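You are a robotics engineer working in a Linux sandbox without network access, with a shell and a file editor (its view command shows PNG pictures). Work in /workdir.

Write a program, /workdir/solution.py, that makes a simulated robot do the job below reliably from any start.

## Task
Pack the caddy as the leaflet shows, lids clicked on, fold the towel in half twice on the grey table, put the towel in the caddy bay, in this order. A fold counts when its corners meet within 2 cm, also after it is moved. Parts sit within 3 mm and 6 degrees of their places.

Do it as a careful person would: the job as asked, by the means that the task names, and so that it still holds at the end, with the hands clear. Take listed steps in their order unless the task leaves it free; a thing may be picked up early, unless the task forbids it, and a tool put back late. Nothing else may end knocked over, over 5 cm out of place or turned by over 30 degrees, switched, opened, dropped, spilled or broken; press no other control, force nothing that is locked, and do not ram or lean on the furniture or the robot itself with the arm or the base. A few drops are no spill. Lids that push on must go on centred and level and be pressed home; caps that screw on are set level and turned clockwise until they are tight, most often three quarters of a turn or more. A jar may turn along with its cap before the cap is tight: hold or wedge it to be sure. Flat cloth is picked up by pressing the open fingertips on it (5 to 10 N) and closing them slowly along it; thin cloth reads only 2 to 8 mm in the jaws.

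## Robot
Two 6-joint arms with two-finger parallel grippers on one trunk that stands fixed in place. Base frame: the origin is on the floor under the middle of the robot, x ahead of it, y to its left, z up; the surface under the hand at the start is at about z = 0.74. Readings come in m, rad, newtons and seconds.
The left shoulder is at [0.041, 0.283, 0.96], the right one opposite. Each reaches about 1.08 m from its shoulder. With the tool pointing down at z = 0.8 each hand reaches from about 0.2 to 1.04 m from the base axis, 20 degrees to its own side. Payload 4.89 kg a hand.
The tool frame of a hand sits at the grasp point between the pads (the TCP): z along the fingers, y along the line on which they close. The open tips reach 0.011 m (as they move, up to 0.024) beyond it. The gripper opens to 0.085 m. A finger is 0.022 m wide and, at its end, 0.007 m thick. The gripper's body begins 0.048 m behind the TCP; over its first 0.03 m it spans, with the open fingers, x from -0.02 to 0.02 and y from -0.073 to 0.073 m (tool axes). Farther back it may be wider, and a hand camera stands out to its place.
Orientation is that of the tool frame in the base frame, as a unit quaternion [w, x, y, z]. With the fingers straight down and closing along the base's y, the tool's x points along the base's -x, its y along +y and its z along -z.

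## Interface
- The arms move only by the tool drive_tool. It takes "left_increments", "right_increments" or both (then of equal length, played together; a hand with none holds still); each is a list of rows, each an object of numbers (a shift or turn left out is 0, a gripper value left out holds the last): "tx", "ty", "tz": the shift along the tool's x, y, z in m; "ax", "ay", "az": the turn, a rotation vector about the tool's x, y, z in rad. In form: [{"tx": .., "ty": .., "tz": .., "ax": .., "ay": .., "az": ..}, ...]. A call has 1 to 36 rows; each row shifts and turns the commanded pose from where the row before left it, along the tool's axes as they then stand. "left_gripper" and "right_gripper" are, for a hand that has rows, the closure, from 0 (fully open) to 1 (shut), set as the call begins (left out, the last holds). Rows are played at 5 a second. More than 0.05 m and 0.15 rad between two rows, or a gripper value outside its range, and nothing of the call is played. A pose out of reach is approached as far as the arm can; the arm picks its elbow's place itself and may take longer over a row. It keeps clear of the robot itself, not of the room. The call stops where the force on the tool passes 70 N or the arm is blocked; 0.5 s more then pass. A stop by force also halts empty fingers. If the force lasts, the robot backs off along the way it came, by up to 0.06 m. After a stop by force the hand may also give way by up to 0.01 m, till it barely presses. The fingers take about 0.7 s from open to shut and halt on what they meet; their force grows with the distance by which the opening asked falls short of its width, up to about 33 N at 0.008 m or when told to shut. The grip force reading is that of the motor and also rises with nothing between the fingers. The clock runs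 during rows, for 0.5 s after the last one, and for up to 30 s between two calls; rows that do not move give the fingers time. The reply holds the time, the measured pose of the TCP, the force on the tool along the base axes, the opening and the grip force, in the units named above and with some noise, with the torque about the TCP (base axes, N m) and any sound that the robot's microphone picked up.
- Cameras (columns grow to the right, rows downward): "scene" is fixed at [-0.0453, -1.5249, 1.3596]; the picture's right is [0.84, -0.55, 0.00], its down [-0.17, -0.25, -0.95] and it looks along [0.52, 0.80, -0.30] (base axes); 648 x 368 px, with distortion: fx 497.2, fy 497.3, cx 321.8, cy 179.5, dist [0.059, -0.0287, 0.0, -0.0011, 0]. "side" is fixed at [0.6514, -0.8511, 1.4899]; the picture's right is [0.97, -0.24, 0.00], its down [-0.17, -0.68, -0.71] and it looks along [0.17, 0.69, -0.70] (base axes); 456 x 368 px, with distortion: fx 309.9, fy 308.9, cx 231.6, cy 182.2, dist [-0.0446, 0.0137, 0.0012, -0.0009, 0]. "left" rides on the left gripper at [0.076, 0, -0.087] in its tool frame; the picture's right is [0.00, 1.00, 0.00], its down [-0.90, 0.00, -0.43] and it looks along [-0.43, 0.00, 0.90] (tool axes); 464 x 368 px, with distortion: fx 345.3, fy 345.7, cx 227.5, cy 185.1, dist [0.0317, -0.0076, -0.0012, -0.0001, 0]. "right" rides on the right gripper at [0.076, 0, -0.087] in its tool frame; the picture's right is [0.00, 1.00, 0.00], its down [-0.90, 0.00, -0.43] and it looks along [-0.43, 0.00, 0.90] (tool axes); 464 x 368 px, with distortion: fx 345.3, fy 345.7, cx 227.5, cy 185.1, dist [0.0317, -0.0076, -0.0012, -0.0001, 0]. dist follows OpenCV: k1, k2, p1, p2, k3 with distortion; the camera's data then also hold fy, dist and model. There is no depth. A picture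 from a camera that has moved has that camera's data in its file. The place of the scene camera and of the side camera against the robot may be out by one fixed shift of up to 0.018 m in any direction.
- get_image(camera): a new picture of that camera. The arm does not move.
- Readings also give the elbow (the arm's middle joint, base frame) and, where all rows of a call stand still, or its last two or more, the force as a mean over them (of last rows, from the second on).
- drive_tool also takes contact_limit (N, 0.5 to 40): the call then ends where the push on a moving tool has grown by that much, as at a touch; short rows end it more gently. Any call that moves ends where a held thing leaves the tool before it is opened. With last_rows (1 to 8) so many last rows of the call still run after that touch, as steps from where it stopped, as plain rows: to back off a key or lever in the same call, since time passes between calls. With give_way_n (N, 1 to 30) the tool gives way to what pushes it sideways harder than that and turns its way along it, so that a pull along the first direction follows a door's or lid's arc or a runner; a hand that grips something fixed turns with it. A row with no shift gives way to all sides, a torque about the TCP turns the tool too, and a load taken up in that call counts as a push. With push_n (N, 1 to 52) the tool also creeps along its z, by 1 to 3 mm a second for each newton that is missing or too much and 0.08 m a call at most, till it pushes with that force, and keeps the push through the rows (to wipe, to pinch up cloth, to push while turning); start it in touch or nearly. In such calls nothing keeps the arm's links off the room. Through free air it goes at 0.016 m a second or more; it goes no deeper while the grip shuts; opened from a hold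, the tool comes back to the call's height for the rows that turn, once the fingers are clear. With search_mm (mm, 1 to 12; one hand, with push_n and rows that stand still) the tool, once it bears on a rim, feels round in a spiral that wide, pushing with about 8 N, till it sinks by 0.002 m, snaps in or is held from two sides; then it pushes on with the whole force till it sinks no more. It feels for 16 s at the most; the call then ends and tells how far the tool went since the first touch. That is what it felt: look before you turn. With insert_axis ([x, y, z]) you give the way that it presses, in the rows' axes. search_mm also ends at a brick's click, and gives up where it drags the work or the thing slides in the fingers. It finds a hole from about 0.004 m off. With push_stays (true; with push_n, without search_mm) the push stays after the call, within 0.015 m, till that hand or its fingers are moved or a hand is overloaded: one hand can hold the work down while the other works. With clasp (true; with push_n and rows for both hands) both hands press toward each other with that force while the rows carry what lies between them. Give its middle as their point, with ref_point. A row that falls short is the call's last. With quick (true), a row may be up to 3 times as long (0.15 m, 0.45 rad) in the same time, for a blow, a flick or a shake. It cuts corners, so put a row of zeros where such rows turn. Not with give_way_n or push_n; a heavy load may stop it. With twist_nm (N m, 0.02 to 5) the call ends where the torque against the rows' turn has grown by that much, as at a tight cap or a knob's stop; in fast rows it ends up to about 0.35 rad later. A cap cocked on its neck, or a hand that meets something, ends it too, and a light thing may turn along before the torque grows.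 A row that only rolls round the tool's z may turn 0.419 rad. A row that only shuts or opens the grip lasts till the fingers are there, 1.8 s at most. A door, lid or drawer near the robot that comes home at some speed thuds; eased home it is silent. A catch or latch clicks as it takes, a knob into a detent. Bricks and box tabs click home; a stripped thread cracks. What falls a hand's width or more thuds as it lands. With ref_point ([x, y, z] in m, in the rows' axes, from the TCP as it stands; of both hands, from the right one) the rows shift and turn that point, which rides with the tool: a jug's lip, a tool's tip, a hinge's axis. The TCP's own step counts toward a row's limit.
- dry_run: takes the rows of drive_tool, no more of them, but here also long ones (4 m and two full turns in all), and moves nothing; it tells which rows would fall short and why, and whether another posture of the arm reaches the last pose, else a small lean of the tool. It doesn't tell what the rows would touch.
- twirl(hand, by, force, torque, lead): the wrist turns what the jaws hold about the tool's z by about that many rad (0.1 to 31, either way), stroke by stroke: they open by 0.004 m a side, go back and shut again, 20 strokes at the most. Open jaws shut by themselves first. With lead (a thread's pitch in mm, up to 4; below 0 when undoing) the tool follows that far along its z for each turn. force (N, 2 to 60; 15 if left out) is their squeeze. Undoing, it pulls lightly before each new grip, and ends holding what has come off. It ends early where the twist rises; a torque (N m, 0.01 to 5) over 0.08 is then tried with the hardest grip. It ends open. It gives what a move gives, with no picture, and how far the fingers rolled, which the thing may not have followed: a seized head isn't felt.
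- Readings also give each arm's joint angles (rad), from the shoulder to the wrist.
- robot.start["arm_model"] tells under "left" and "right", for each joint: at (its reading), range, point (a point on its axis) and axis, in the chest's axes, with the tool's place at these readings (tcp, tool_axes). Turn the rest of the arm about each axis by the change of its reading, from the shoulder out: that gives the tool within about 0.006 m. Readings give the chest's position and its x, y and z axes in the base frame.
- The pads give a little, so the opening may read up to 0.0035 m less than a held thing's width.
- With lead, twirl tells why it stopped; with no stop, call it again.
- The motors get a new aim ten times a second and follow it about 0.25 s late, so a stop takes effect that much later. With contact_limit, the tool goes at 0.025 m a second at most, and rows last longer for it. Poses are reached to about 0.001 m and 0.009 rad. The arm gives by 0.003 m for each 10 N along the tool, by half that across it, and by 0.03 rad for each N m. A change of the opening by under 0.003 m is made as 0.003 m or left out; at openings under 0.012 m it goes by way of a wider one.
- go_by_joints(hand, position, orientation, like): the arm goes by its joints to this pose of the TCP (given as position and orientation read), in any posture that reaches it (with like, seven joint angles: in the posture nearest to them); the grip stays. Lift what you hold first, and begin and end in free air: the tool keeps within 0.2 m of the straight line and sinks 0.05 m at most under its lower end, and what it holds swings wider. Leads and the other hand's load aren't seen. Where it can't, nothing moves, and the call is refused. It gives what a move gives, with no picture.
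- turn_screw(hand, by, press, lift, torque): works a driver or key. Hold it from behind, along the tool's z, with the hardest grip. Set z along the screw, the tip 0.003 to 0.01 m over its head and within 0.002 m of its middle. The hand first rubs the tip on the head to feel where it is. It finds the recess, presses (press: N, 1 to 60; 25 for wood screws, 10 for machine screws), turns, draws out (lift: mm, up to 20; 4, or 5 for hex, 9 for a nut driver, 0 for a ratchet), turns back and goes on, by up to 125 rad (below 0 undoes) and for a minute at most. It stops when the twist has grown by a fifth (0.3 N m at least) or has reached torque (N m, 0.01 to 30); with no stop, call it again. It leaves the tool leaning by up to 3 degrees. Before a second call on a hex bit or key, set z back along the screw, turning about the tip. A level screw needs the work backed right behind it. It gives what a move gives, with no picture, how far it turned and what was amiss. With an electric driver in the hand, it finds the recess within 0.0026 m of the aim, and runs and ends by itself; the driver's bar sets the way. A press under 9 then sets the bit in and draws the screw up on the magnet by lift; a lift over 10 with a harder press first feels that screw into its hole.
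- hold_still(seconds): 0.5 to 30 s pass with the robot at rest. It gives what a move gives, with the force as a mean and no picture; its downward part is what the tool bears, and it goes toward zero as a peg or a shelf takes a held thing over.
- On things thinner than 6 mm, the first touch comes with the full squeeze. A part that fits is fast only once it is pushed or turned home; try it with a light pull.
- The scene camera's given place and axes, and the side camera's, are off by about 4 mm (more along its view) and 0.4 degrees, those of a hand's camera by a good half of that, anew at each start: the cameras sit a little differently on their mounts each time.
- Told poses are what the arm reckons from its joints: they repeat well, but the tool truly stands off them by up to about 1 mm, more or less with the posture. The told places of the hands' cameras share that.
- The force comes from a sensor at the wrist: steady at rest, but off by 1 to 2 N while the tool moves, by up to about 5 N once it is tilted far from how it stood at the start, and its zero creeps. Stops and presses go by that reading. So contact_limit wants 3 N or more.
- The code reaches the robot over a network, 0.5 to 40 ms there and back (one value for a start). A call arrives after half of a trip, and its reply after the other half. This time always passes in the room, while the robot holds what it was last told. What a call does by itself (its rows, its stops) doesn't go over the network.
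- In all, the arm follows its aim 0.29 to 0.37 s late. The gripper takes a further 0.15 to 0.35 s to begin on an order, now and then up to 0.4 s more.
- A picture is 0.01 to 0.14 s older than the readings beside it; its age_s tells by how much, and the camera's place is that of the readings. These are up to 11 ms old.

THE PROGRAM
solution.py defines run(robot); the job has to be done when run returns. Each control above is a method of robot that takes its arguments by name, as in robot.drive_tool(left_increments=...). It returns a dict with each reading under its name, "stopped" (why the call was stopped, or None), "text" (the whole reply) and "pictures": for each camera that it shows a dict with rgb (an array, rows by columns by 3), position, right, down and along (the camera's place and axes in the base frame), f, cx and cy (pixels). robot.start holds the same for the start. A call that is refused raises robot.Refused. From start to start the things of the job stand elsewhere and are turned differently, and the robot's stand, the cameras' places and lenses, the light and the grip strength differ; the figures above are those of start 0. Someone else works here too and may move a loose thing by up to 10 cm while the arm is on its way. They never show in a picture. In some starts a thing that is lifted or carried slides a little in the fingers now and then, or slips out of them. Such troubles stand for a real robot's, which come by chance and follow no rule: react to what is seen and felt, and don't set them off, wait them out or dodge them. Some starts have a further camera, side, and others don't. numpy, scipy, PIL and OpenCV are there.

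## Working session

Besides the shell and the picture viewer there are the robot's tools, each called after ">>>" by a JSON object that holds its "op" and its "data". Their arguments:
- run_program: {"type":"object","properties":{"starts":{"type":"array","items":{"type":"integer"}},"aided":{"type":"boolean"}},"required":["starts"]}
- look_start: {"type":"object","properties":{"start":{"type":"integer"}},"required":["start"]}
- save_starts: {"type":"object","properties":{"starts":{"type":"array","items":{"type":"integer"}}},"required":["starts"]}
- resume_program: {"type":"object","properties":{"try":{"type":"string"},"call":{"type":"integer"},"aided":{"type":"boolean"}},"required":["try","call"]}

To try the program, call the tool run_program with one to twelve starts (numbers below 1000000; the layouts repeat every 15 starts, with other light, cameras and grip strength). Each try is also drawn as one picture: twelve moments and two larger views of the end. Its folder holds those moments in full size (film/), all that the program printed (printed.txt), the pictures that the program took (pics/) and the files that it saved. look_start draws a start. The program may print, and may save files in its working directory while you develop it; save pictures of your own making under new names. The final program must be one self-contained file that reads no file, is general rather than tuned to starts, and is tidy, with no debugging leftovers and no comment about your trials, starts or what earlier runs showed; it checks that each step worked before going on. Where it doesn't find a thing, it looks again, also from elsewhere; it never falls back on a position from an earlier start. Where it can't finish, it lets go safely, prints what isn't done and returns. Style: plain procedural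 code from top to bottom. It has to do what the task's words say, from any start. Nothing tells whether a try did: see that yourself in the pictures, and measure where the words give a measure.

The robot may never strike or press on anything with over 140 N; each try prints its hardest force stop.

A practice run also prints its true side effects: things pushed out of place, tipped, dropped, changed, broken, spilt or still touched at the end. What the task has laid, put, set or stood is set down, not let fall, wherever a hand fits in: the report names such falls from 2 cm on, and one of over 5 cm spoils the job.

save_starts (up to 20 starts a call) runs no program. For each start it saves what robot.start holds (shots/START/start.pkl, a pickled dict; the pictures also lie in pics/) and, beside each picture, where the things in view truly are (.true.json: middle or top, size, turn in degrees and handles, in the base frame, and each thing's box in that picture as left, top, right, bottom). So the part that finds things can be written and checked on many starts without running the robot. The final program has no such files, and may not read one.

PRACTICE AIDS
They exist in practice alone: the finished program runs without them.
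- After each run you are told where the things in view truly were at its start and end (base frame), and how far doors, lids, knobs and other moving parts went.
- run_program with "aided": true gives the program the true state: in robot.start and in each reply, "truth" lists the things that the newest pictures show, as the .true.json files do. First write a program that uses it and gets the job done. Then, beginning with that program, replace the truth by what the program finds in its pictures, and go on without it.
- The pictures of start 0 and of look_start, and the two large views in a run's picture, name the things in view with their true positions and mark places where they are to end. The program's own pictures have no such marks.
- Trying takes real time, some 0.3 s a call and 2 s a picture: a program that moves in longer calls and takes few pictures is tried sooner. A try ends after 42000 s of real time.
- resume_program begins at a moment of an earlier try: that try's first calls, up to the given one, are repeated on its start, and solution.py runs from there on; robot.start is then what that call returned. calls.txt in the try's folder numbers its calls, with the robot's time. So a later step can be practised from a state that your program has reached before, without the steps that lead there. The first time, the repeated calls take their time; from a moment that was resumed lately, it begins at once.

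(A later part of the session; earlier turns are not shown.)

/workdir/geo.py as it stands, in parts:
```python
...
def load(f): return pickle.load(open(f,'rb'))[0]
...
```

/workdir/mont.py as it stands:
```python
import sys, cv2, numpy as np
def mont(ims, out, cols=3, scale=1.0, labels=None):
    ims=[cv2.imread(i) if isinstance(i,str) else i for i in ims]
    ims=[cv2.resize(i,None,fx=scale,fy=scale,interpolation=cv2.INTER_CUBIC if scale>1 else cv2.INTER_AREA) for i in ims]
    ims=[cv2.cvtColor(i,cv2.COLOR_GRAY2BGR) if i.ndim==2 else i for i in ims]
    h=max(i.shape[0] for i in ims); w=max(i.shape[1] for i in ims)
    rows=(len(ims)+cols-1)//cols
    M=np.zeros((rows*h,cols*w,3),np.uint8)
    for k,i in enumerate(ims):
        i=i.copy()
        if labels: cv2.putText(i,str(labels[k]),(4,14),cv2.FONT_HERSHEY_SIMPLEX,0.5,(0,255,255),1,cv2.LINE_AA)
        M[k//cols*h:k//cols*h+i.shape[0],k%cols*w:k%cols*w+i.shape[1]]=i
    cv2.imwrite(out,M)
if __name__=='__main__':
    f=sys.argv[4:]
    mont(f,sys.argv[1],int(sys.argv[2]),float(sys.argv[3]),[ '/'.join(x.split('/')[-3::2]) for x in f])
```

>>> {"op": "run_program", "data": {"starts": [0,1,2,3,4,5,6,7,8,9,10,11], "aided": true}}

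```text
start 0: the program ran to its end; ended at 710 s after 425 calls; force stops 0; side effects: none; picture: runs/009_start0/film.png
truly, at the start (base frame, m): training caddy middle [0.761, -0.401, 0.77], turned -96.0 degrees; caddy divider middle [0.965, -0.324, 0.782], turned -90.0 degrees; caddy divider middle [0.965, -0.36, 0.782], turned -90.0 degrees; caddy divider middle [0.965, -0.396, 0.782], turned -90.0 degrees; black stopwatch middle [0.979, -0.491, 0.75], turned 51.0 degrees; sports bottle middle [0.974, -0.049, 0.81], turned -85.0 degrees; sports bottle middle [0.888, 0.075, 0.81], turned -27.0 degrees; sports bottle middle [0.688, -0.097, 0.81], turned 63.0 degrees; sports bottle middle [0.865, -0.153, 0.81], turned 165.0 degrees; bottle lid middle [0.695, 0.067, 0.757], turned -177.0 degrees; bottle lid middle [0.953, -0.162, 0.757], turned 137.0 degrees; bottle lid middle [0.793, 0.036, 0.757], turned -35.0 degrees; bottle lid middle [0.786, -0.068, 0.757], turned 29.0 degrees; towel middle [0.829, 0.267, 0.755], its own corners [[0.889, 0.351, 0.743], [0.908, 0.199, 0.743], [0.805, 0.199, 0.796], [0.671, 0.371, 0.743]], 42% lying open; grey table top [0.945, -0.125, 0.74], turned -90.0 degrees; caddy bay top [0.73, -0.37, 0.744], turned -96.0 degrees
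truly, at the end (base frame, m): training caddy middle [0.761, -0.4, 0.77], turned -96.0 degrees; caddy divider middle [0.866, -0.316, 0.782], turned -96.0 degrees; caddy divider middle [0.858, -0.383, 0.782], turned -96.0 degrees; caddy divider middle [0.851, -0.451, 0.782], turned -96.0 degrees; black stopwatch middle [0.686, -0.53, 0.754], turned -97.0 degrees; sports bottle middle [0.87, -0.282, 0.814], turned -105.0 degrees; sports bottle middle [0.861, -0.35, 0.814], turned -57.0 degrees; sports bottle middle [0.855, -0.419, 0.814], turned 39.0 degrees; sports bottle middle [0.848, -0.485, 0.814], turned 149.0 degrees; bottle lid middle [0.87, -0.282, 0.889], turned 148.0 degrees; bottle lid middle [0.861, -0.35, 0.889], turned 123.0 degrees; bottle lid middle [0.855, -0.419, 0.889], turned -65.0 degrees; bottle lid middle [0.848, -0.485, 0.889], turned 5.0 degrees; towel middle [0.806, 0.092, 0.748], its own corners [[0.912, -0.115, 0.745], [0.698, -0.039, 0.743], [0.879, 0.298, 0.757], [0.645, 0.178, 0.749]], 57% lying open; grey table top [0.945, -0.125, 0.74], turned -90.0 degrees; caddy bay top [0.73, -0.369, 0.744], turned -96.0 degrees
Not done: not flat

start 1: the program ran to its end; ended at 767 s after 471 calls; force stops 0; side effects: none; picture: runs/009_start1/film.png
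truly, at the start (base frame, m): training caddy middle [0.761, -0.446, 0.77], turned -94.0 degrees; caddy divider middle [0.965, -0.374, 0.782], turned -90.0 degrees; caddy divider middle [0.965, -0.41, 0.782], turned -90.0 degrees; caddy divider middle [0.965, -0.446, 0.782], turned -90.0 degrees; black stopwatch middle [0.991, -0.564, 0.75], turned 61.0 degrees; sports bottle middle [1.068, 0.045, 0.81], turned -91.0 degrees; sports bottle middle [1.016, -0.297, 0.81], turned 11.0 degrees; sports bottle middle [0.755, 0.022, 0.81], turned 39.0 degrees; sports bottle middle [0.969, -0.03, 0.81], turned -19.0 degrees; bottle lid middle [0.688, -0.177, 0.757], turned 40.0 degrees; bottle lid middle [0.868, -0.135, 0.757], turned -15.0 degrees; bottle lid middle [0.775, -0.079, 0.757], turned 149.0 degrees; bottle lid middle [0.83, -0.22, 0.757], turned -128.0 degrees; towel middle [0.798, 0.245, 0.756], its own corners [[0.873, 0.335, 0.746], [0.881, 0.179, 0.743], [0.746, 0.131, 0.762], [0.642, 0.351, 0.743]], 42% lying open; grey table top [0.945, -0.175, 0.74], turned -90.0 degrees; caddy bay top [0.73, -0.416, 0.744], turned -94.0 degrees
truly, at the end (base frame, m): training caddy middle [0.762, -0.446, 0.77], turned -94.0 degrees; caddy divider middle [0.863, -0.358, 0.782], turned -94.0 degrees; caddy divider middle [0.858, -0.426, 0.782], turned -94.0 degrees; caddy divider middle [0.853, -0.494, 0.782], turned -95.0 degrees; black stopwatch middle [0.693, -0.576, 0.754], turned -95.0 degrees; sports bottle middle [0.866, -0.323, 0.814], turned -114.0 degrees; sports bottle middle [0.862, -0.392, 0.814], turned 7.0 degrees; sports bottle middle [0.856, -0.459, 0.814], turned 11.0 degrees; sports bottle middle [0.853, -0.527, 0.814], turned -40.0 degrees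; bottle lid middle [0.866, -0.323, 0.889], turned 26.0 degrees; bottle lid middle [0.862, -0.392, 0.889], turned -30.0 degrees; bottle lid middle [0.856, -0.459, 0.889], turned 157.0 degrees; bottle lid middle [0.853, -0.527, 0.889], turned -92.0 degrees; towel middle [0.728, -0.059, 0.756], its own corners [[0.704, -0.042, 0.771], [0.625, 0.002, 0.756], [0.904, -0.074, 0.746], [0.65, -0.087, 0.776]], 31% lying open; grey table top [0.945, -0.175, 0.74], turned -90.0 degrees; caddy bay top [0.73, -0.416, 0.744], turned -94.0 degrees
Not done: not flat

start 2: the program ran to its end; ended at 666 s after 402 calls; force stops 0; side effects: none; picture: runs/009_start2/film.png
truly, at the start (base frame, m): training caddy middle [0.769, -0.433, 0.77], turned -94.0 degrees; caddy divider middle [0.965, -0.324, 0.782], turned -90.0 degrees; caddy divider middle [0.965, -0.36, 0.782], turned -90.0 degrees; caddy divider middle [0.965, -0.396, 0.782], turned -90.0 degrees; black stopwatch middle [0.969, -0.593, 0.75], turned -96.0 degrees; sports bottle middle [0.823, 0.06, 0.81], turned 23.0 degrees; sports bottle middle [0.989, -0.078, 0.81], turned 22.0 degrees; sports bottle middle [0.656, -0.039, 0.81], turned -32.0 degrees; sports bottle middle [1.054, 0.056, 0.81], turned 107.0 degrees; bottle lid middle [0.668, 0.046, 0.757], turned 158.0 degrees; bottle lid middle [0.77, -0.057, 0.757], turned -74.0 degrees; bottle lid middle [0.918, -0.17, 0.757], turned -143.0 degrees; bottle lid middle [0.69, -0.134, 0.757], turned -141.0 degrees; towel middle [0.854, 0.268, 0.756], its own corners [[0.921, 0.364, 0.743], [0.934, 0.206, 0.743], [0.834, 0.229, 0.787], [0.688, 0.36, 0.743]], 41% lying open; grey table top [0.945, -0.125, 0.74], turned -90.0 degrees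; caddy bay top [0.737, -0.403, 0.744], turned -94.0 degrees
truly, at the end (base frame, m): training caddy middle [0.769, -0.433, 0.77], turned -94.0 degrees; caddy divider middle [0.87, -0.344, 0.782], turned -94.0 degrees; caddy divider middle [0.866, -0.412, 0.782], turned -94.0 degrees; caddy divider middle [0.86, -0.479, 0.782], turned -94.0 degrees; black stopwatch middle [0.701, -0.565, 0.754], turned -94.0 degrees; sports bottle middle [0.874, -0.309, 0.814], turned -5.0 degrees; sports bottle middle [0.87, -0.377, 0.814], turned 5.0 degrees; sports bottle middle [0.865, -0.444, 0.814], turned -58.0 degrees; sports bottle middle [0.86, -0.513, 0.814], turned 82.0 degrees; bottle lid middle [0.874, -0.309, 0.889], turned 126.0 degrees; bottle lid middle [0.87, -0.377, 0.889], turned -95.0 degrees; bottle lid middle [0.865, -0.444, 0.889], turned -156.0 degrees; bottle lid middle [0.86, -0.513, 0.889], turned 122.0 degrees; towel middle [0.828, 0.043, 0.752], its own corners [[0.887, 0.262, 0.753], [0.729, 0.078, 0.744], [0.769, -0.183, 0.753], [0.798, -0.105, 0.757]], 38% lying open; grey table top [0.945, -0.125, 0.74], turned -90.0 degrees; caddy bay top [0.737, -0.403, 0.744], turned -94.0 degrees
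Not done: not flat

start 3: the program crashed; ended at 493 s after 315 calls; force stops 0; side effects: tc lid red is still touched; picture: runs/009_start3/film.png
truly, at the start (base frame, m): training caddy middle [0.77, -0.474, 0.77], turned -87.0 degrees; caddy divider middle [0.965, -0.374, 0.782], turned -90.0 degrees; caddy divider middle [0.965, -0.41, 0.782], turned -90.0 degrees; caddy divider middle [0.965, -0.446, 0.782], turned -90.0 degrees; black stopwatch middle [0.973, -0.537, 0.75], turned 8.0 degrees; sports bottle middle [0.858, -0.23, 0.81], turned 112.0 degrees; sports bottle middle [1.034, 0.133, 0.81], turned 106.0 degrees; sports bottle middle [0.951, -0.067, 0.81], turned -102.0 degrees; sports bottle middle [0.956, -0.201, 0.81], turned -54.0 degrees; bottle lid middle [0.831, -0.035, 0.757], turned -54.0 degrees; bottle lid middle [0.725, -0.146, 0.757], turned -106.0 degrees; bottle lid middle [0.737, -0.227, 0.757], turned -169.0 degrees; bottle lid middle [0.691, -0.051, 0.757], turned -165.0 degrees; towel middle [0.816, 0.233, 0.756], its own corners [[0.888, 0.33, 0.744], [0.895, 0.172, 0.743], [0.808, 0.181, 0.785], [0.65, 0.316, 0.743]], 40% lying open; grey table top [0.945, -0.175, 0.74], turned -90.0 degrees; caddy bay top [0.735, -0.448, 0.744], turned -87.0 degrees
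truly, at the end (base frame, m): training caddy middle [0.771, -0.475, 0.77], turned -87.0 degrees; caddy divider middle [0.862, -0.375, 0.782], turned -87.0 degrees; caddy divider middle [0.865, -0.443, 0.782], turned -87.0 degrees; caddy divider middle [0.868, -0.511, 0.782], turned -87.0 degrees; black stopwatch middle [0.973, -0.537, 0.75], turned 8.0 degrees; sports bottle middle [0.753, -0.271, 0.767], turned 96.0 degrees; sports bottle middle [1.034, 0.133, 0.81], turned 106.0 degrees; sports bottle middle [0.951, -0.067, 0.81], turned -102.0 degrees; sports bottle middle [0.956, -0.201, 0.81], turned -54.0 degrees; bottle lid middle [0.831, -0.035, 0.757], turned -54.0 degrees; bottle lid middle [0.725, -0.146, 0.757], turned -106.0 degrees; bottle lid middle [0.729, -0.217, 0.757], turned -172.0 degrees; bottle lid middle [0.691, -0.051, 0.757], turned -165.0 degrees; towel middle [0.816, 0.233, 0.756], its own corners [[0.888, 0.33, 0.744], [0.895, 0.172, 0.743], [0.808, 0.181, 0.785], [0.65, 0.316, 0.743]], 40% lying open; grey table top [0.945, -0.175, 0.74], turned -90.0 degrees; caddy bay top [0.736, -0.449, 0.744], turned -87.0 degrees
Traceback (most recent call last):
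  File "solution.py", line 1605, in run
    try: _run(_R(robot))
         ~~~~^^^^^^^^^^^
  File "solution.py", line 1546, in run
    pack()
    ~~~~^^
  File "solution.py", line 1602, in pack
    _pack(); print('PACKED')
    ~~~~~^^
  File "solution.py", line 1255, in pack
    attempt(stow_next, "lid", click_lid)
    ~~~~~~~^^^^^^^^^^^^^^^^^^^^^^^^^^^^^
  File "solution.py", line 1611, in attempt
    try: return _att(step,*a,tries=3)
                ~~~~^^^^^^^^^^^^^^^^^
  File "solution.py", line 1231, in attempt
    return step(*arguments)
  File "solution.py", line 1209, in stow_next
    step(min(seen, key=lambda thing: plan_grasp(thing)[0])[1])
    ~~~~^^^^^^^^^^^^^^^^^^^^^^^^^^^^^^^^^^^^^^^^^^^^^^^^^^^^^^
  File "solution.py", line 1147, in click_lid
    carry(on_bottle(0.02))
          ~~~~~~~~~^^^^^^
  File "solution.py", line 1144, in on_bottle
    mouth = compartment(colour, state["mouth"][colour])
                                ~~~~~~~~~~~~~~^^^^^^^^
KeyError: 'red'

start 4: the program ran to its end; ended at 653 s after 390 calls; force stops 0; side effects: none; picture: runs/009_start4/film.png
truly, at the start (base frame, m): training caddy middle [0.77, -0.477, 0.77], turned -90.0 degrees; caddy divider middle [0.965, -0.424, 0.782], turned -90.0 degrees; caddy divider middle [0.965, -0.46, 0.782], turned -90.0 degrees; caddy divider middle [0.965, -0.496, 0.782], turned -90.0 degrees; black stopwatch middle [0.9, -0.753, 0.75], turned -17.0 degrees; sports bottle middle [0.914, -0.262, 0.81], turned -102.0 degrees; sports bottle middle [0.927, 0.035, 0.81], turned -37.0 degrees; sports bottle middle [1.006, -0.258, 0.81], turned 91.0 degrees; sports bottle middle [0.946, -0.065, 0.81], turned 97.0 degrees; bottle lid middle [0.69, -0.228, 0.757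], turned 74.0 degrees; bottle lid middle [0.664, -0.039, 0.757], turned -147.0 degrees; bottle lid middle [0.849, -0.073, 0.757], turned -64.0 degrees; bottle lid middle [0.798, -0.201, 0.757], turned 117.0 degrees; towel middle [0.789, 0.163, 0.756], its own corners [[0.856, 0.258, 0.744], [0.876, 0.099, 0.743], [0.751, 0.114, 0.81], [0.619, 0.255, 0.743]], 42% lying open; grey table top [0.945, -0.225, 0.74], turned -90.0 degrees; caddy bay top [0.736, -0.449, 0.744], turned -90.0 degrees
truly, at the end (base frame, m): training caddy middle [0.769, -0.476, 0.77], turned -90.0 degrees; caddy divider middle [0.864, -0.38, 0.782], turned -90.0 degrees; caddy divider middle [0.864, -0.448, 0.782], turned -90.0 degrees; caddy divider middle [0.864, -0.516, 0.782], turned -90.0 degrees; black stopwatch middle [0.71, -0.613, 0.754], turned -90.0 degrees; sports bottle middle [0.865, -0.346, 0.814], turned -108.0 degrees; sports bottle middle [0.865, -0.412, 0.814], turned -56.0 degrees; sports bottle middle [0.864, -0.482, 0.814], turned 91.0 degrees; sports bottle middle [0.862, -0.551, 0.814], turned 82.0 degrees; bottle lid middle [0.865, -0.346, 0.889], turned 69.0 degrees; bottle lid middle [0.865, -0.412, 0.889], turned -170.0 degrees; bottle lid middle [0.864, -0.482, 0.889], turned -79.0 degrees; bottle lid middle [0.862, -0.551, 0.889], turned 108.0 degrees; towel middle [0.708, 0.199, 0.749], its own corners [[0.819, 0.358, 0.76], [0.613, 0.265, 0.743], [0.753, -0.048, 0.757], [0.589, 0.154, 0.74]], 46% lying open; grey table top [0.945, -0.225, 0.74], turned -90.0 degrees; caddy bay top [0.735, -0.448, 0.744], turned -90.0 degrees
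Not done: not flat

start 5: the program ran to its end; ended at 570 s after 344 calls; force stops 0; side effects: none; picture: runs/009_start5/film.png
truly, at the start (base frame, m): training caddy middle [0.775, -0.338, 0.77], turned -90.0 degrees; caddy divider middle [0.965, -0.274, 0.782], turned -90.0 degrees; caddy divider middle [0.965, -0.31, 0.782], turned -90.0 degrees; caddy divider middle [0.965, -0.346, 0.782], turned -90.0 degrees; black stopwatch middle [0.81, -0.577, 0.75], turned 104.0 degrees; sports bottle middle [0.992, -0.093, 0.81], turned -69.0 degrees; sports bottle middle [0.966, 0.038, 0.81], turned -141.0 degrees; sports bottle middle [0.867, -0.088, 0.81], turned 94.0 degrees; sports bottle middle [0.706, -0.121, 0.81], turned 110.0 degrees; bottle lid middle [0.917, 0.169, 0.757], turned -11.0 degrees; bottle lid middle [0.67, 0.022, 0.757], turned 123.0 degrees; bottle lid middle [0.837, 0.047, 0.757], turned -20.0 degrees; bottle lid middle [0.78, -0.032, 0.757], turned 0.0 degrees; towel middle [0.795, 0.348, 0.756], its own corners [[0.863, 0.45, 0.744], [0.872, 0.287, 0.743], [0.744, 0.201, 0.743], [0.622, 0.431, 0.743]], 44% lying open; grey table top [0.945, -0.075, 0.74], turned -90.0 degrees; caddy bay top [0.741, -0.31, 0.744], turned -90.0 degrees
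truly, at the end (base frame, m): training caddy middle [0.775, -0.339, 0.77], turned -90.0 degrees; caddy divider middle [0.87, -0.244, 0.782], turned -91.0 degrees; caddy divider middle [0.87, -0.312, 0.782], turned -90.0 degrees; caddy divider middle [0.87, -0.38, 0.782], turned -90.0 degrees; black stopwatch middle [0.714, -0.475, 0.754], turned -90.0 degrees; sports bottle middle [0.872, -0.21, 0.814], turned -81.0 degrees; sports bottle middle [0.872, -0.278, 0.814], turned -161.0 degrees; sports bottle middle [0.868, -0.346, 0.814], turned 80.0 degrees; sports bottle middle [0.87, -0.414, 0.814], turned 95.0 degrees; bottle lid middle [0.872, -0.21, 0.889], turned -42.0 degrees; bottle lid middle [0.872, -0.278, 0.889], turned 97.0 degrees; bottle lid middle [0.868, -0.346, 0.889], turned -43.0 degrees; bottle lid middle [0.87, -0.414, 0.889], turned -20.0 degrees; towel middle [0.794, 0.138, 0.752], its own corners [[0.755, 0.006, 0.747], [0.845, -0.088, 0.743], [0.641, 0.265, 0.743], [0.896, 0.337, 0.743]], 50% lying open; grey table top [0.945, -0.075, 0.74], turned -90.0 degrees; caddy bay top [0.741, -0.311, 0.744], turned -90.0 degrees
Not done: not flat

start 6: the program ran to its end; ended at 769 s after 481 calls; force stops 0; side effects: none; picture: runs/009_start6/film.png
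truly, at the start (base frame, m): training caddy middle [0.772, -0.348, 0.77], turned -94.0 degrees; caddy divider middle [0.965, -0.274, 0.782], turned -90.0 degrees; caddy divider middle [0.965, -0.31, 0.782], turned -90.0 degrees; caddy divider middle [0.965, -0.346, 0.782], turned -90.0 degrees; black stopwatch middle [0.953, -0.59, 0.75], turned -3.0 degrees; sports bottle middle [1.012, 0.07, 0.81], turned -44.0 degrees; sports bottle middle [0.914, -0.092, 0.81], turned 47.0 degrees; sports bottle middle [0.979, -0.201, 0.81], turned 172.0 degrees; sports bottle middle [0.688, 0.011, 0.81], turned 40.0 degrees; bottle lid middle [0.724, 0.114, 0.757], turned -177.0 degrees; bottle lid middle [0.793, -0.117, 0.757], turned -37.0 degrees; bottle lid middle [0.775, -0.014, 0.757], turned 73.0 degrees; bottle lid middle [0.676, -0.087, 0.757], turned -128.0 degrees; towel middle [0.806, 0.329, 0.756], its own corners [[0.876, 0.424, 0.743], [0.89, 0.267, 0.742], [0.762, 0.206, 0.76], [0.639, 0.424, 0.743]], 43% lying open; grey table top [0.945, -0.075, 0.74], turned -90.0 degrees; caddy bay top [0.74, -0.318, 0.744], turned -94.0 degrees
truly, at the end (base frame, m): training caddy middle [0.772, -0.347, 0.77], turned -94.0 degrees; caddy divider middle [0.873, -0.258, 0.782], turned -93.0 degrees; caddy divider middle [0.868, -0.326, 0.782], turned -94.0 degrees; caddy divider middle [0.864, -0.394, 0.782], turned -94.0 degrees; black stopwatch middle [0.703, -0.481, 0.754], turned -93.0 degrees; sports bottle middle [0.876, -0.225, 0.814], turned -75.0 degrees; sports bottle middle [0.871, -0.292, 0.814], turned 31.0 degrees; sports bottle middle [0.866, -0.361, 0.814], turned 163.0 degrees; sports bottle middle [0.863, -0.428, 0.814], turned 12.0 degrees;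 bottle lid middle [0.876, -0.225, 0.889], turned 149.0 degrees; bottle lid middle [0.871, -0.292, 0.889], turned -68.0 degrees; bottle lid middle [0.866, -0.361, 0.889], turned 48.0 degrees; bottle lid middle [0.863, -0.428, 0.889], turned -152.0 degrees; towel middle [0.746, -0.288, 0.761], its own corners [[0.672, -0.365, 0.751], [0.692, -0.379, 0.777], [0.683, -0.394, 0.753], [0.683, -0.361, 0.751]], 26% lying open; grey table top [0.945, -0.075, 0.74], turned -90.0 degrees; caddy bay top [0.74, -0.318, 0.744], turned -94.0 degrees

start 7: the program ran to its end; ended at 706 s after 437 calls; force stops 0; side effects: tc towel is still touched; picture: runs/009_start7/film.png
truly, at the start (base frame, m): training caddy middle [0.775, -0.387, 0.77], turned -90.0 degrees; caddy divider middle [0.965, -0.324, 0.782], turned -90.0 degrees; caddy divider middle [0.965, -0.36, 0.782], turned -90.0 degrees; caddy divider middle [0.965, -0.396, 0.782], turned -90.0 degrees; black stopwatch middle [0.981, -0.551, 0.75], turned 24.0 degrees; sports bottle middle [0.862, -0.067, 0.81], turned -95.0 degrees; sports bottle middle [0.851, 0.055, 0.81], turned 44.0 degrees; sports bottle middle [0.785, -0.167, 0.81], turned -14.0 degrees; sports bottle middle [1.007, -0.167, 0.81], turned -51.0 degrees; bottle lid middle [0.705, -0.159, 0.757], turned 174.0 degrees; bottle lid middle [0.972, -0.04, 0.757], turned 36.0 degrees; bottle lid middle [0.725, 0.085, 0.757], turned 111.0 degrees; bottle lid middle [0.721, -0.075, 0.757], turned -37.0 degrees; towel middle [0.804, 0.278, 0.756], its own corners [[0.889, 0.358, 0.743], [0.885, 0.196, 0.743], [0.785, 0.249, 0.786], [0.656, 0.398, 0.743]], 39% lying open; grey table top [0.945, -0.125, 0.74], turned -90.0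 degrees; caddy bay top [0.741, -0.36, 0.744], turned -90.0 degrees
truly, at the end (base frame, m): training caddy middle [0.775, -0.388, 0.77], turned -90.0 degrees; caddy divider middle [0.867, -0.298, 0.819], turned -94.0 degrees; caddy divider middle [0.87, -0.361, 0.782], turned -90.0 degrees; caddy divider middle [0.87, -0.429, 0.782], turned -90.0 degrees; black stopwatch middle [0.713, -0.523, 0.754], turned -90.0 degrees; sports bottle middle [0.871, -0.26, 0.814], turned -110.0 degrees; sports bottle middle [0.871, -0.328, 0.814], turned 21.0 degrees; sports bottle middle [0.87, -0.394, 0.814], turned -23.0 degrees; sports bottle middle [0.872, -0.463, 0.814], turned -57.0 degrees; bottle lid middle [0.871, -0.26, 0.889], turned 108.0 degrees; bottle lid middle [0.871, -0.328, 0.889], turned 23.0 degrees; bottle lid middle [0.87, -0.394, 0.889], turned 83.0 degrees; bottle lid middle [0.872, -0.463, 0.889], turned -54.0 degrees; towel middle [0.727, 0.14, 0.747], its own corners [[0.685, 0.316, 0.744], [0.672, 0.345, 0.743], [0.637, -0.064, 0.75], [0.645, -0.031, 0.749]], 55% lying open; grey table top [0.945, -0.125, 0.74], turned -90.0 degrees; caddy bay top [0.741, -0.361, 0.744], turned -90.0 degrees
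Not done: the towel isn't in the fingers

start 8: the program ran to its end; ended at 716 s after 454 calls; force stops 0; side effects: none; picture: runs/009_start8/film.png
truly, at the start (base frame, m): training caddy middle [0.758, -0.419, 0.77], turned -94.0 degrees; caddy divider middle [0.965, -0.374, 0.782], turned -90.0 degrees; caddy divider middle [0.965, -0.41, 0.782], turned -90.0 degrees; caddy divider middle [0.965, -0.446, 0.782], turned -90.0 degrees; black stopwatch middle [0.969, -0.577, 0.75], turned -159.0 degrees; sports bottle middle [1.054, -0.116, 0.81], turned 69.0 degrees; sports bottle middle [0.78, -0.167, 0.81], turned 89.0 degrees; sports bottle middle [0.988, -0.225, 0.81], turned -112.0 degrees; sports bottle middle [0.814, 0.048, 0.81], turned -127.0 degrees; bottle lid middle [1.032, -0.007, 0.757], turned 54.0 degrees; bottle lid middle [0.912, -0.074, 0.757], turned 152.0 degrees; bottle lid middle [0.712, -0.088, 0.757], turned -63.0 degrees; bottle lid middle [0.657, -0.198, 0.757], turned 26.0 degrees; towel middle [0.79, 0.216, 0.757], its own corners [[0.853, 0.314, 0.743], [0.873, 0.16, 0.742], [0.771, 0.123, 0.783], [0.618, 0.298, 0.743]], 41% lying open; grey table top [0.945, -0.175, 0.74], turned -90.0 degrees; caddy bay top [0.726, -0.389, 0.744], turned -94.0 degrees
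truly, at the end (base frame, m): training caddy middle [0.759, -0.417, 0.77], turned -94.0 degrees; caddy divider middle [0.861, -0.328, 0.782], turned -94.0 degrees; caddy divider middle [0.856, -0.396, 0.782], turned -94.0 degrees; caddy divider middle [0.851, -0.464, 0.782], turned -94.0 degrees; black stopwatch middle [0.692, -0.55, 0.754], turned -94.0 degrees; sports bottle middle [0.86, -0.294, 0.814], turned 57.0 degrees; sports bottle middle [0.859, -0.361, 0.814], turned 76.0 degrees; sports bottle middle [0.855, -0.43, 0.814], turned -119.0 degrees; sports bottle middle [0.851, -0.498, 0.814], turned -137.0 degrees; bottle lid middle [0.86, -0.294, 0.889], turned 25.0 degrees; bottle lid middle [0.859, -0.361, 0.889], turned 135.0 degrees; bottle lid middle [0.855, -0.43, 0.889], turned -86.0 degrees; bottle lid middle [0.851, -0.498, 0.889], turned 73.0 degrees; towel middle [0.816, 0.05, 0.752], its own corners [[0.892, 0.263, 0.743], [0.755, 0.068, 0.754], [0.646, -0.114, 0.747], [0.89, -0.093, 0.766]], 44% lying open; grey table top [0.945, -0.175, 0.74], turned -90.0 degrees; caddy bay top [0.727, -0.388, 0.744], turned -94.0 degrees
Not done: not flat

start 9: the program ran to its end; ended at 681 s after 422 calls; force stops 0; side effects: none; picture: runs/009_start9/film.png
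truly, at the start (base frame, m): training caddy middle [0.75, -0.524, 0.77], turned -89.0 degrees; caddy divider middle [0.965, -0.424, 0.782], turned -90.0 degrees; caddy divider middle [0.965, -0.46, 0.782], turned -90.0 degrees; caddy divider middle [0.965, -0.496, 0.782], turned -90.0 degrees; black stopwatch middle [0.886, -0.768, 0.75], turned 74.0 degrees; sports bottle middle [0.857, -0.064, 0.81], turned 41.0 degrees; sports bottle middle [0.923, -0.272, 0.81], turned -129.0 degrees; sports bottle middle [0.995, -0.119, 0.81], turned -101.0 degrees; sports bottle middle [1.016, 0.011, 0.81], turned -29.0 degrees; bottle lid middle [0.723, -0.012, 0.757], turned -169.0 degrees; bottle lid middle [0.73, -0.138, 0.757], turned 172.0 degrees; bottle lid middle [0.823, -0.276, 0.757], turned -6.0 degrees; bottle lid middle [0.652, -0.223, 0.757], turned -81.0 degrees; towel middle [0.788, 0.179, 0.757], its own corners [[0.855, 0.273, 0.744], [0.87, 0.116, 0.742], [0.766, 0.089, 0.79], [0.622, 0.268, 0.743]], 41% lying open; caddy bay top [0.716, -0.497, 0.744], turned -89.0 degrees
truly, at the end (base frame, m): training caddy middle [0.75, -0.524, 0.77], turned -89.0 degrees; caddy divider middle [0.843, -0.427, 0.782], turned -89.0 degrees; caddy divider middle [0.844, -0.496, 0.782], turned -89.0 degrees; caddy divider middle [0.845, -0.563, 0.782], turned -89.0 degrees; black stopwatch middle [0.692, -0.661, 0.754], turned -89.0 degrees; sports bottle middle [0.844, -0.393, 0.814], turned 26.0 degrees; sports bottle middle [0.845, -0.461, 0.814], turned -130.0 degrees; sports bottle middle [0.845, -0.529, 0.814], turned -109.0 degrees; sports bottle middle [0.848, -0.599, 0.814], turned -48.0 degrees; bottle lid middle [0.844, -0.393, 0.889], turned 155.0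 degrees; bottle lid middle [0.845, -0.461, 0.889], turned 160.0 degrees; bottle lid middle [0.845, -0.529, 0.889], turned -5.0 degrees; bottle lid middle [0.848, -0.599, 0.889], turned -86.0 degrees; towel middle [0.77, 0.085, 0.743], its own corners [[0.916, 0.272, 0.753], [0.65, 0.296, 0.743], [0.632, -0.118, 0.749], [0.896, -0.109, 0.761]], 97% lying open; grey table top [0.945, -0.225, 0.74], turned -90.0 degrees; caddy bay top [0.715, -0.497, 0.744], turned -89.0 degrees
Not done: the towel's corner isn't where it was seen

start 10: the program ran to its end; ended at 780 s after 458 calls; force stops 0; side effects: none; picture: runs/009_start10/film.png
truly, at the start (base frame, m): training caddy middle [0.764, -0.369, 0.77], turned -91.0 degrees; caddy divider middle [0.965, -0.274, 0.782], turned -90.0 degrees; caddy divider middle [0.965, -0.31, 0.782], turned -90.0 degrees; caddy divider middle [0.965, -0.346, 0.782], turned -90.0 degrees; black stopwatch middle [0.961, -0.438, 0.75], turned -22.0 degrees; sports bottle middle [0.864, -0.087, 0.81], turned 76.0 degrees; sports bottle middle [0.869, 0.178, 0.81], turned -94.0 degrees; sports bottle middle [1.033, 0.131, 0.81], turned 143.0 degrees; sports bottle middle [0.851, 0.008, 0.81], turned -10.0 degrees; bottle lid middle [0.733, -0.129, 0.757], turned 131.0 degrees; bottle lid middle [0.732, 0.019, 0.757], turned -66.0 degrees; bottle lid middle [0.952, -0.117, 0.757], turned -127.0 degrees; bottle lid middle [0.967, 0.042, 0.757], turned -169.0 degrees; towel middle [0.797, 0.349, 0.756], its own corners [[0.842, 0.454, 0.743], [0.896, 0.293, 0.743], [0.783, 0.316, 0.778], [0.61, 0.401, 0.743]], 42% lying open; grey table top [0.945, -0.075, 0.74], turned -90.0 degrees; caddy bay top [0.731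, -0.341, 0.744], turned -91.0 degrees
truly, at the end (base frame, m): training caddy middle [0.764, -0.369, 0.77], turned -91.0 degrees; caddy divider middle [0.861, -0.276, 0.782], turned -92.0 degrees; caddy divider middle [0.859, -0.344, 0.782], turned -91.0 degrees; caddy divider middle [0.858, -0.412, 0.782], turned -92.0 degrees; black stopwatch middle [0.701, -0.504, 0.754], turned -91.0 degrees; sports bottle middle [0.863, -0.241, 0.814], turned 60.0 degrees; sports bottle middle [0.861, -0.31, 0.814], turned -124.0 degrees; sports bottle middle [0.857, -0.377, 0.814], turned 114.0 degrees; sports bottle middle [0.857, -0.446, 0.814], turned -32.0 degrees; bottle lid middle [0.863, -0.241, 0.889], turned 116.0 degrees; bottle lid middle [0.861, -0.31, 0.889], turned -92.0 degrees; bottle lid middle [0.857, -0.377, 0.889], turned -138.0 degrees; bottle lid middle [0.857, -0.446, 0.889], turned 168.0 degrees; towel middle [0.793, 0.092, 0.748], its own corners [[0.897, 0.315, 0.766], [0.788, 0.07, 0.754], [0.624, -0.085, 0.747], [0.894, -0.048, 0.752]], 52% lying open; grey table top [0.945, -0.075, 0.74], turned -90.0 degrees; caddy bay top [0.73, -0.341, 0.744], turned -91.0 degrees
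Not done: not flat

start 11: the program ran to its end; ended at 612 s after 379 calls; force stops 0; side effects: none; picture: runs/009_start11/film.png
truly, at the start (base frame, m): training caddy middle [0.778, -0.333, 0.77], turned -88.0 degrees; caddy divider middle [0.965, -0.224, 0.782], turned -90.0 degrees; caddy divider middle [0.965, -0.26, 0.782], turned -90.0 degrees; caddy divider middle [0.965, -0.296, 0.782], turned -90.0 degrees; black stopwatch middle [0.886, -0.586, 0.75], turned -71.0 degrees; sports bottle middle [0.977, -0.112, 0.81], turned -65.0 degrees; sports bottle middle [0.662, 0.051, 0.81], turned -147.0 degrees; sports bottle middle [0.831, 0.045, 0.81], turned -83.0 degrees; sports bottle middle [0.963, 0.119, 0.81], turned -25.0 degrees; bottle lid middle [0.842, 0.18, 0.757], turned 168.0 degrees; bottle lid middle [0.788, -0.094, 0.757], turned -141.0 degrees; bottle lid middle [0.693, 0.184, 0.757], turned -128.0 degrees; bottle lid middle [0.879, -0.054, 0.757], turned 169.0 degrees; towel middle [0.835, 0.397, 0.757], its own corners [[0.86, 0.486, 0.743], [0.942, 0.344, 0.746], [0.829, 0.284, 0.783], [0.651, 0.443, 0.743]], 40% lying open; grey table top [0.945, -0.025, 0.74], turned -90.0 degrees; caddy bay top [0.743, -0.307, 0.744], turned -88.0 degrees
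truly, at the end (base frame, m): training caddy middle [0.778, -0.333, 0.77], turned -88.0 degrees; caddy divider middle [0.87, -0.234, 0.782], turned -88.0 degrees; caddy divider middle [0.872, -0.302, 0.782], turned -87.0 degrees; caddy divider middle [0.875, -0.37, 0.782], turned -88.0 degrees; black stopwatch middle [0.724, -0.471, 0.754], turned -88.0 degrees; sports bottle middle [0.868, -0.2, 0.814], turned -72.0 degrees; sports bottle middle [0.87, -0.269, 0.814], turned -176.0 degrees; sports bottle middle [0.873, -0.335, 0.814], turned -104.0 degrees; sports bottle middle [0.877, -0.404, 0.814], turned -46.0 degrees; bottle lid middle [0.868, -0.2, 0.889], turned 137.0 degrees; bottle lid middle [0.87, -0.269, 0.889], turned -153.0 degrees; bottle lid middle [0.873, -0.335, 0.889], turned -161.0 degrees; bottle lid middle [0.877, -0.404, 0.889], turned 157.0 degrees; towel middle [0.8, 0.157, 0.746], its own corners [[0.741, 0.006, 0.745], [0.821, -0.072, 0.752], [0.626, 0.288, 0.747], [0.875, 0.381, 0.763]], 64% lying open; grey table top [0.945, -0.025, 0.74], turned -90.0 degrees; caddy bay top [0.743, -0.307, 0.744], turned -88.0 degrees
Not done: not flat
```

```bash
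cd /workdir; cat > tl.sh <<'EOF'
#!/bin/bash
# towel log: tl.sh run start [pattern]
sed -n '/PACKED/,$p' runs/$1_start$2/log.txt | grep -E "${3:-.}" | sed -E 's/array\(//g; s/([0-9]\.[0-9]{3})[0-9]+/\1/g; s/, /,/g; s/ +/ /g' | cut -c1-${4:-230}
EOF
chmod +x tl.sh; ./tl.sh 009 0 | head -64
```

```text
[ 519.3 c297] PACKED
[ 519.3 c297] layout 0 middle 0.108
[ 522.1 c300] PEEK heap [[889,351,3],[908,199,3],[805,199,56],[671,371,3]] d [153,182,219,116,293,224] open 0.420 top 56 tips []
[ 522.1 c300] heap corners [([0.761,0.138]),93,(1.1)),([0.939 ,0.196]),98,(3.0)),([0.953,0.245 ]),175,(9.5)),([0.889,0.352]),42,(7.8)),([0.670,0.371]),86,(0.7))]
[ 525.0 c302] close look left [0.670 0.371] ([0.728,2.051]),(85.834))
[ 529.7 c305] pressed {'left': (0.003)} [[-0.7, 0.2, 4.3])]
[ 530.8 c306] step 0.036 [(0.036),[-14.491, 10.820, 3.109]),[-0.6, 0.6, 4.1]))]
[ 532.5 c307] step 0.024 [(0.023),[-9.248, 7.632 , 2.883]),[-1.6, 0.3, 6.8]))]
[ 534.3 c308] step 0.012 [(0.010),[-5.101, 3.827, 3.001]),[-0.5, 1.9, 7.5]))]
[ 536.2 c309] step 0.000 [(0.003),[ 0.351,-0.469, 2.890]),[-1. , 0.1, 7.3]))]
[ 536.2 c310] PEEK pinched [[889,351,3],[908,199,3],[803,200,58],[698,352,3]] d [153,182,191,119,260,193] open 0.410 top 58 tips [[699,352,3]]
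[ 536.2 c310] holding [('left',0.003))]
[ 541.8 c311] holding [('left',0.002))]
[ 541.8 c312] PEEK hang [[692,-171,101],[746,29,5],[726,-57,248],[701,-61,483]] d [228,189,398,259,488,236] open 0.160 top 493 tips [[700,-62,483]]
[ 545.9 c313] holding [('left',0.002))]
[ 548.4 c316] PEEK trailed [[643,13,3],[745,8,3],[603,181,3],[723,397,39]] d [102,173,394,224,391,250] open 0.500 top 50 tips [[722,397,39]]
[ 548.4 c316] trail length 0.428 [ 0.765 -0.029]
[ 550.6 c318] close look right [ 0.765 -0.029] ([49.241,13.893]),(102.274))
[ 550.6 c318] spread trouble the towel's corner isn't where it was seen
[ 553.7 c321] PEEK opened [[634,47,3],[745,8,3],[589,254,3],[806,403,31]] d [118,212,396,291,401,265] open 0.550 top 33 tips []
[ 558.8 c325] PEEK flat [[634,47,3],[745,8,3],[589,254,3],[799,415,25]] d [118,212,404,291,411,266] open 0.550 top 36 tips []
[ 558.8 c325] rectangle ((0.225),(0.457)) 0.612 [[0.602,-0.038],[0.807,-0.016],[0.807,0.425],[0.581,0.418]] all seen 1.000
[ 558.8 c325] heap corners [([0.633,0.046]),91,(0.6)),([ 0.807,-0.016]),103,(0.7)),([0.807,0.425]),39,(4.4)),([0.586,0.252]),83,(0.8))]
[ 562.2 c327] close look left [0.807 0.425] ([ -6. ,-13.666]),(65.953))
[ 567.0 c330] pressed {'left': (0.005)} [[-0.2, 0.4, 4.6])]
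[ 568.1 c331] step 0.048 [(0.048),[17.047,16.715, 3.873]),[-1.1, 0.6, 4.6]))]
[ 569.8 c332] step 0.036 [(0.036),[11.917,12.721, 3.916]),[0. ,0.2,3. ]))]
[ 570.9 c333] step 0.024 [(0.024),[8.968,8.721 ,4.022]),[0.2,0.6,2.9]))]
[ 572.7 c334] step 0.012 [(0.010),[3.816,3.916,3.739]),[-0.4,-0.5, 3.7]))]
[ 574.8 c335] step 0.000 [(0.004),[-0.246,-0.238, 3.539]),[2.2,0.7,5.6]))]
[ 574.8 c336] PEEK pinched [[634,47,3],[745,8,3],[589,257,3],[789,386,17]] d [118,215,373,294,381,238] open 0.540 top 27 tips [[776,386,4]]
[ 574.8 c336] holding [('left',0.004))]
[ 581.0 c337] holding [('left',0.004))]
[ 581.0 c338] PEEK hang [[681,32,134],[758,-38,28],[705,-124,259],[707,-56,505]] d [149,201,382,252,480,255] open 0.120 top 514 tips [[701,-60,487]]
[ 585.1 c339] holding [('left',0.004))]
[ 587.6 c342] PEEK trailed [[706,178,3],[824,65,8],[651,238,3],[729,398,55]] d [163,81,227,245,349,185] open 0.340 top 65 tips [[720,397,38]]
[ 587.6 c342] trail length 0.384 [0.745 0.013]
[ 589.5 c344] PEEK opened [[706,178,3],[824,65,8],[651,238,3],[730,414,43]] d [163,81,241,245,363,197] open 0.340 top 54 tips []
[ 596.2 c348] close look left [0.745 0.013] ([-5.405,-3.681]),(107.051))
[ 601.2 c351] pressed {'left': (0.008)} [[-0.7, 0. , 3.1])]
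[ 602.3 c352] step 0.048 [(0.048),[ -2.317,-23.718, 5.023]),[-0.4, 0.8, 3.4]))]
[ 603.4 c353] step 0.036 [(0.036),[ -2.081,-18.189, 5.830]),[ 0.3,-0.3, 2.2]))]
[ 605.4 c354] ! pinch<spread<do_towel ['stopped in row 2 (left hand): the held thing left the tool; the commanded pose is now the measured one']
[ 605.4 c354] step 0.024 [(0.024),[ -1.626,-11.845, 5.924]),[-0.7,-0.3, 2. ]))]
[ 606.7 c355] step 0.012 [(0.012),[-0.333,-5.054, 6.127]),[-0.3,-0.2, 2.1]))]
[ 608.0 c356] step 0.000 [(0.008),[0.183,1.170,6.404]),[-1. ,-0.9, 4.6]))]
[ 608.0 c357] PEEK pinched [[704,175,3],[826,72,9],[651,239,3],[745,426,14]] d [160,83,255,242,363,210] open 0.330 top 46 tips [[743,45,6]]
[ 608.0 c357] holding [('left',0.008))]
[ 612.5 c358] holding [('left',0.007))]
[ 612.5 c359] PEEK hang [[628,-64,359],[747,-60,416],[754,-146,103],[696,20,78]] d [132,297,301,325,351,178] open 0.130 top 495 tips [[700,-61,485]]
[ 616.7 c360] holding [('left',0.007))]
[ 619.2 c363] PEEK trailed [[609,311,26],[781,340,10],[785,42,6],[729,165,2]] d [175,322,191,298,183,135] open 0.350 top 48 tips [[720,397,38]]
[ 619.2 c363] trail length 0.359 [0.787 0.044]
[ 621.3 c365] PEEK opened [[609,310,28],[782,337,9],[785,42,5],[729,165,2]] d [176,321,190,295,180,135] open 0.350 top 40 tips []
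[ 627.8 c369] close look left [0.787 0.044] ([-1.363,-2.761]),(86.902))
[ 632.5 c372] pressed {'left': (0.003)} [[-1.6, 0.1, 7. ])]
[ 633.6 c373] step 0.036 [(0.036),[ 5.117,-17.325, 2.809]),[0.6,0. ,6.6]))]
[ 635.4 c374] step 0.024 [(0.022),[ 2.648,-12.844, 2.738]),[ 0. ,-0.1, 6.8]))]
[ 637.1 c375] step 0.012 [(0.010),[ 1.724,-6.044 , 3.000]),[-1. ,-1. , 7.4]))]
[ 638.9 c376] step 0.000 [(0.004),[-0.027, 0.162, 3.279]),[ 0.2,-1.8, 8.1]))]
[ 638.9 c377] PEEK pinched [[609,310,28],[782,336,9],[778,76,8],[729,165,2]] d [176,289,190,260,179,102] open 0.340 top 40 tips [[777,75,3]]
[ 638.9 c377] holding [('left',0.004))]
[ 643.2 c378] holding [('left',0.002))]
[ 643.2 c379] PEEK hang [[725,-29,3],[693,32,94],[703,-61,488],[621,-41,235]] d [114,487,255,405,174,267] open 0.100 top 488 tips [[702,-62,483]]
```

```bash
cd /workdir && ls runs/009_start0/*.png | tr '\n' ' '; python3 - <<'EOF'
import glob,pickle,cv2
from mont import mont
ims=[];lab=[]
for s in (0,1,2,4,5,6,7,8,9,10,11):
    f=sorted(glob.glob(f'runs/009_start{s}/*_right_trail.pkl'))[:1]+sorted(glob.glob(f'runs/009_start{s}/*_right_spread.pkl'))[:1]+sorted(glob.glob(f'runs/009_start{s}/*_left_survey.pkl'))[1:2]
    f+=f[-1:]*(3-len(f))
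    for x in f:
        ims.append(pickle.load(open(x,'rb'))[0]['rgb'][::-1,::-1,::-1]); lab.append(f's{s} '+x.split('/')[-1][:-4])
mont(ims,'v/p9.png',6,0.62,lab)
EOF
```

```text
runs/009_start0/300_right_heap.png runs/009_start0/310_right_pinched.png runs/009_start0/312_right_hang.png runs/009_start0/316_scene_trailed.png runs/009_start0/321_scene_opened.png runs/009_start0/325_right_flat.png runs/009_start0/336_right_pinched.png runs/009_start0/338_right_hang.png runs/009_start0/342_scene_trailed.png runs/009_start0/344_scene_opened.png runs/009_start0/357_right_pinched.png runs/009_start0/359_right_hang.png runs/009_start0/363_scene_trailed.png runs/009_start0/365_scene_opened.png runs/009_start0/377_right_pinched.png runs/009_start0/379_right_hang.png runs/009_start0/383_scene_trailed.png runs/009_start0/393_scene_pinched.png runs/009_start0/396_scene_hang2.png runs/009_start0/398_scene_draped.png runs/009_start0/400_scene_opened.png runs/009_start0/414_scene_pinched.png runs/009_start0/417_scene_hang2.png runs/009_start0/419_scene_draped.png runs/009_start0/421_scene_opened.png runs/009_start0/425_right_flat.png runs/009_start0/film.png 
```

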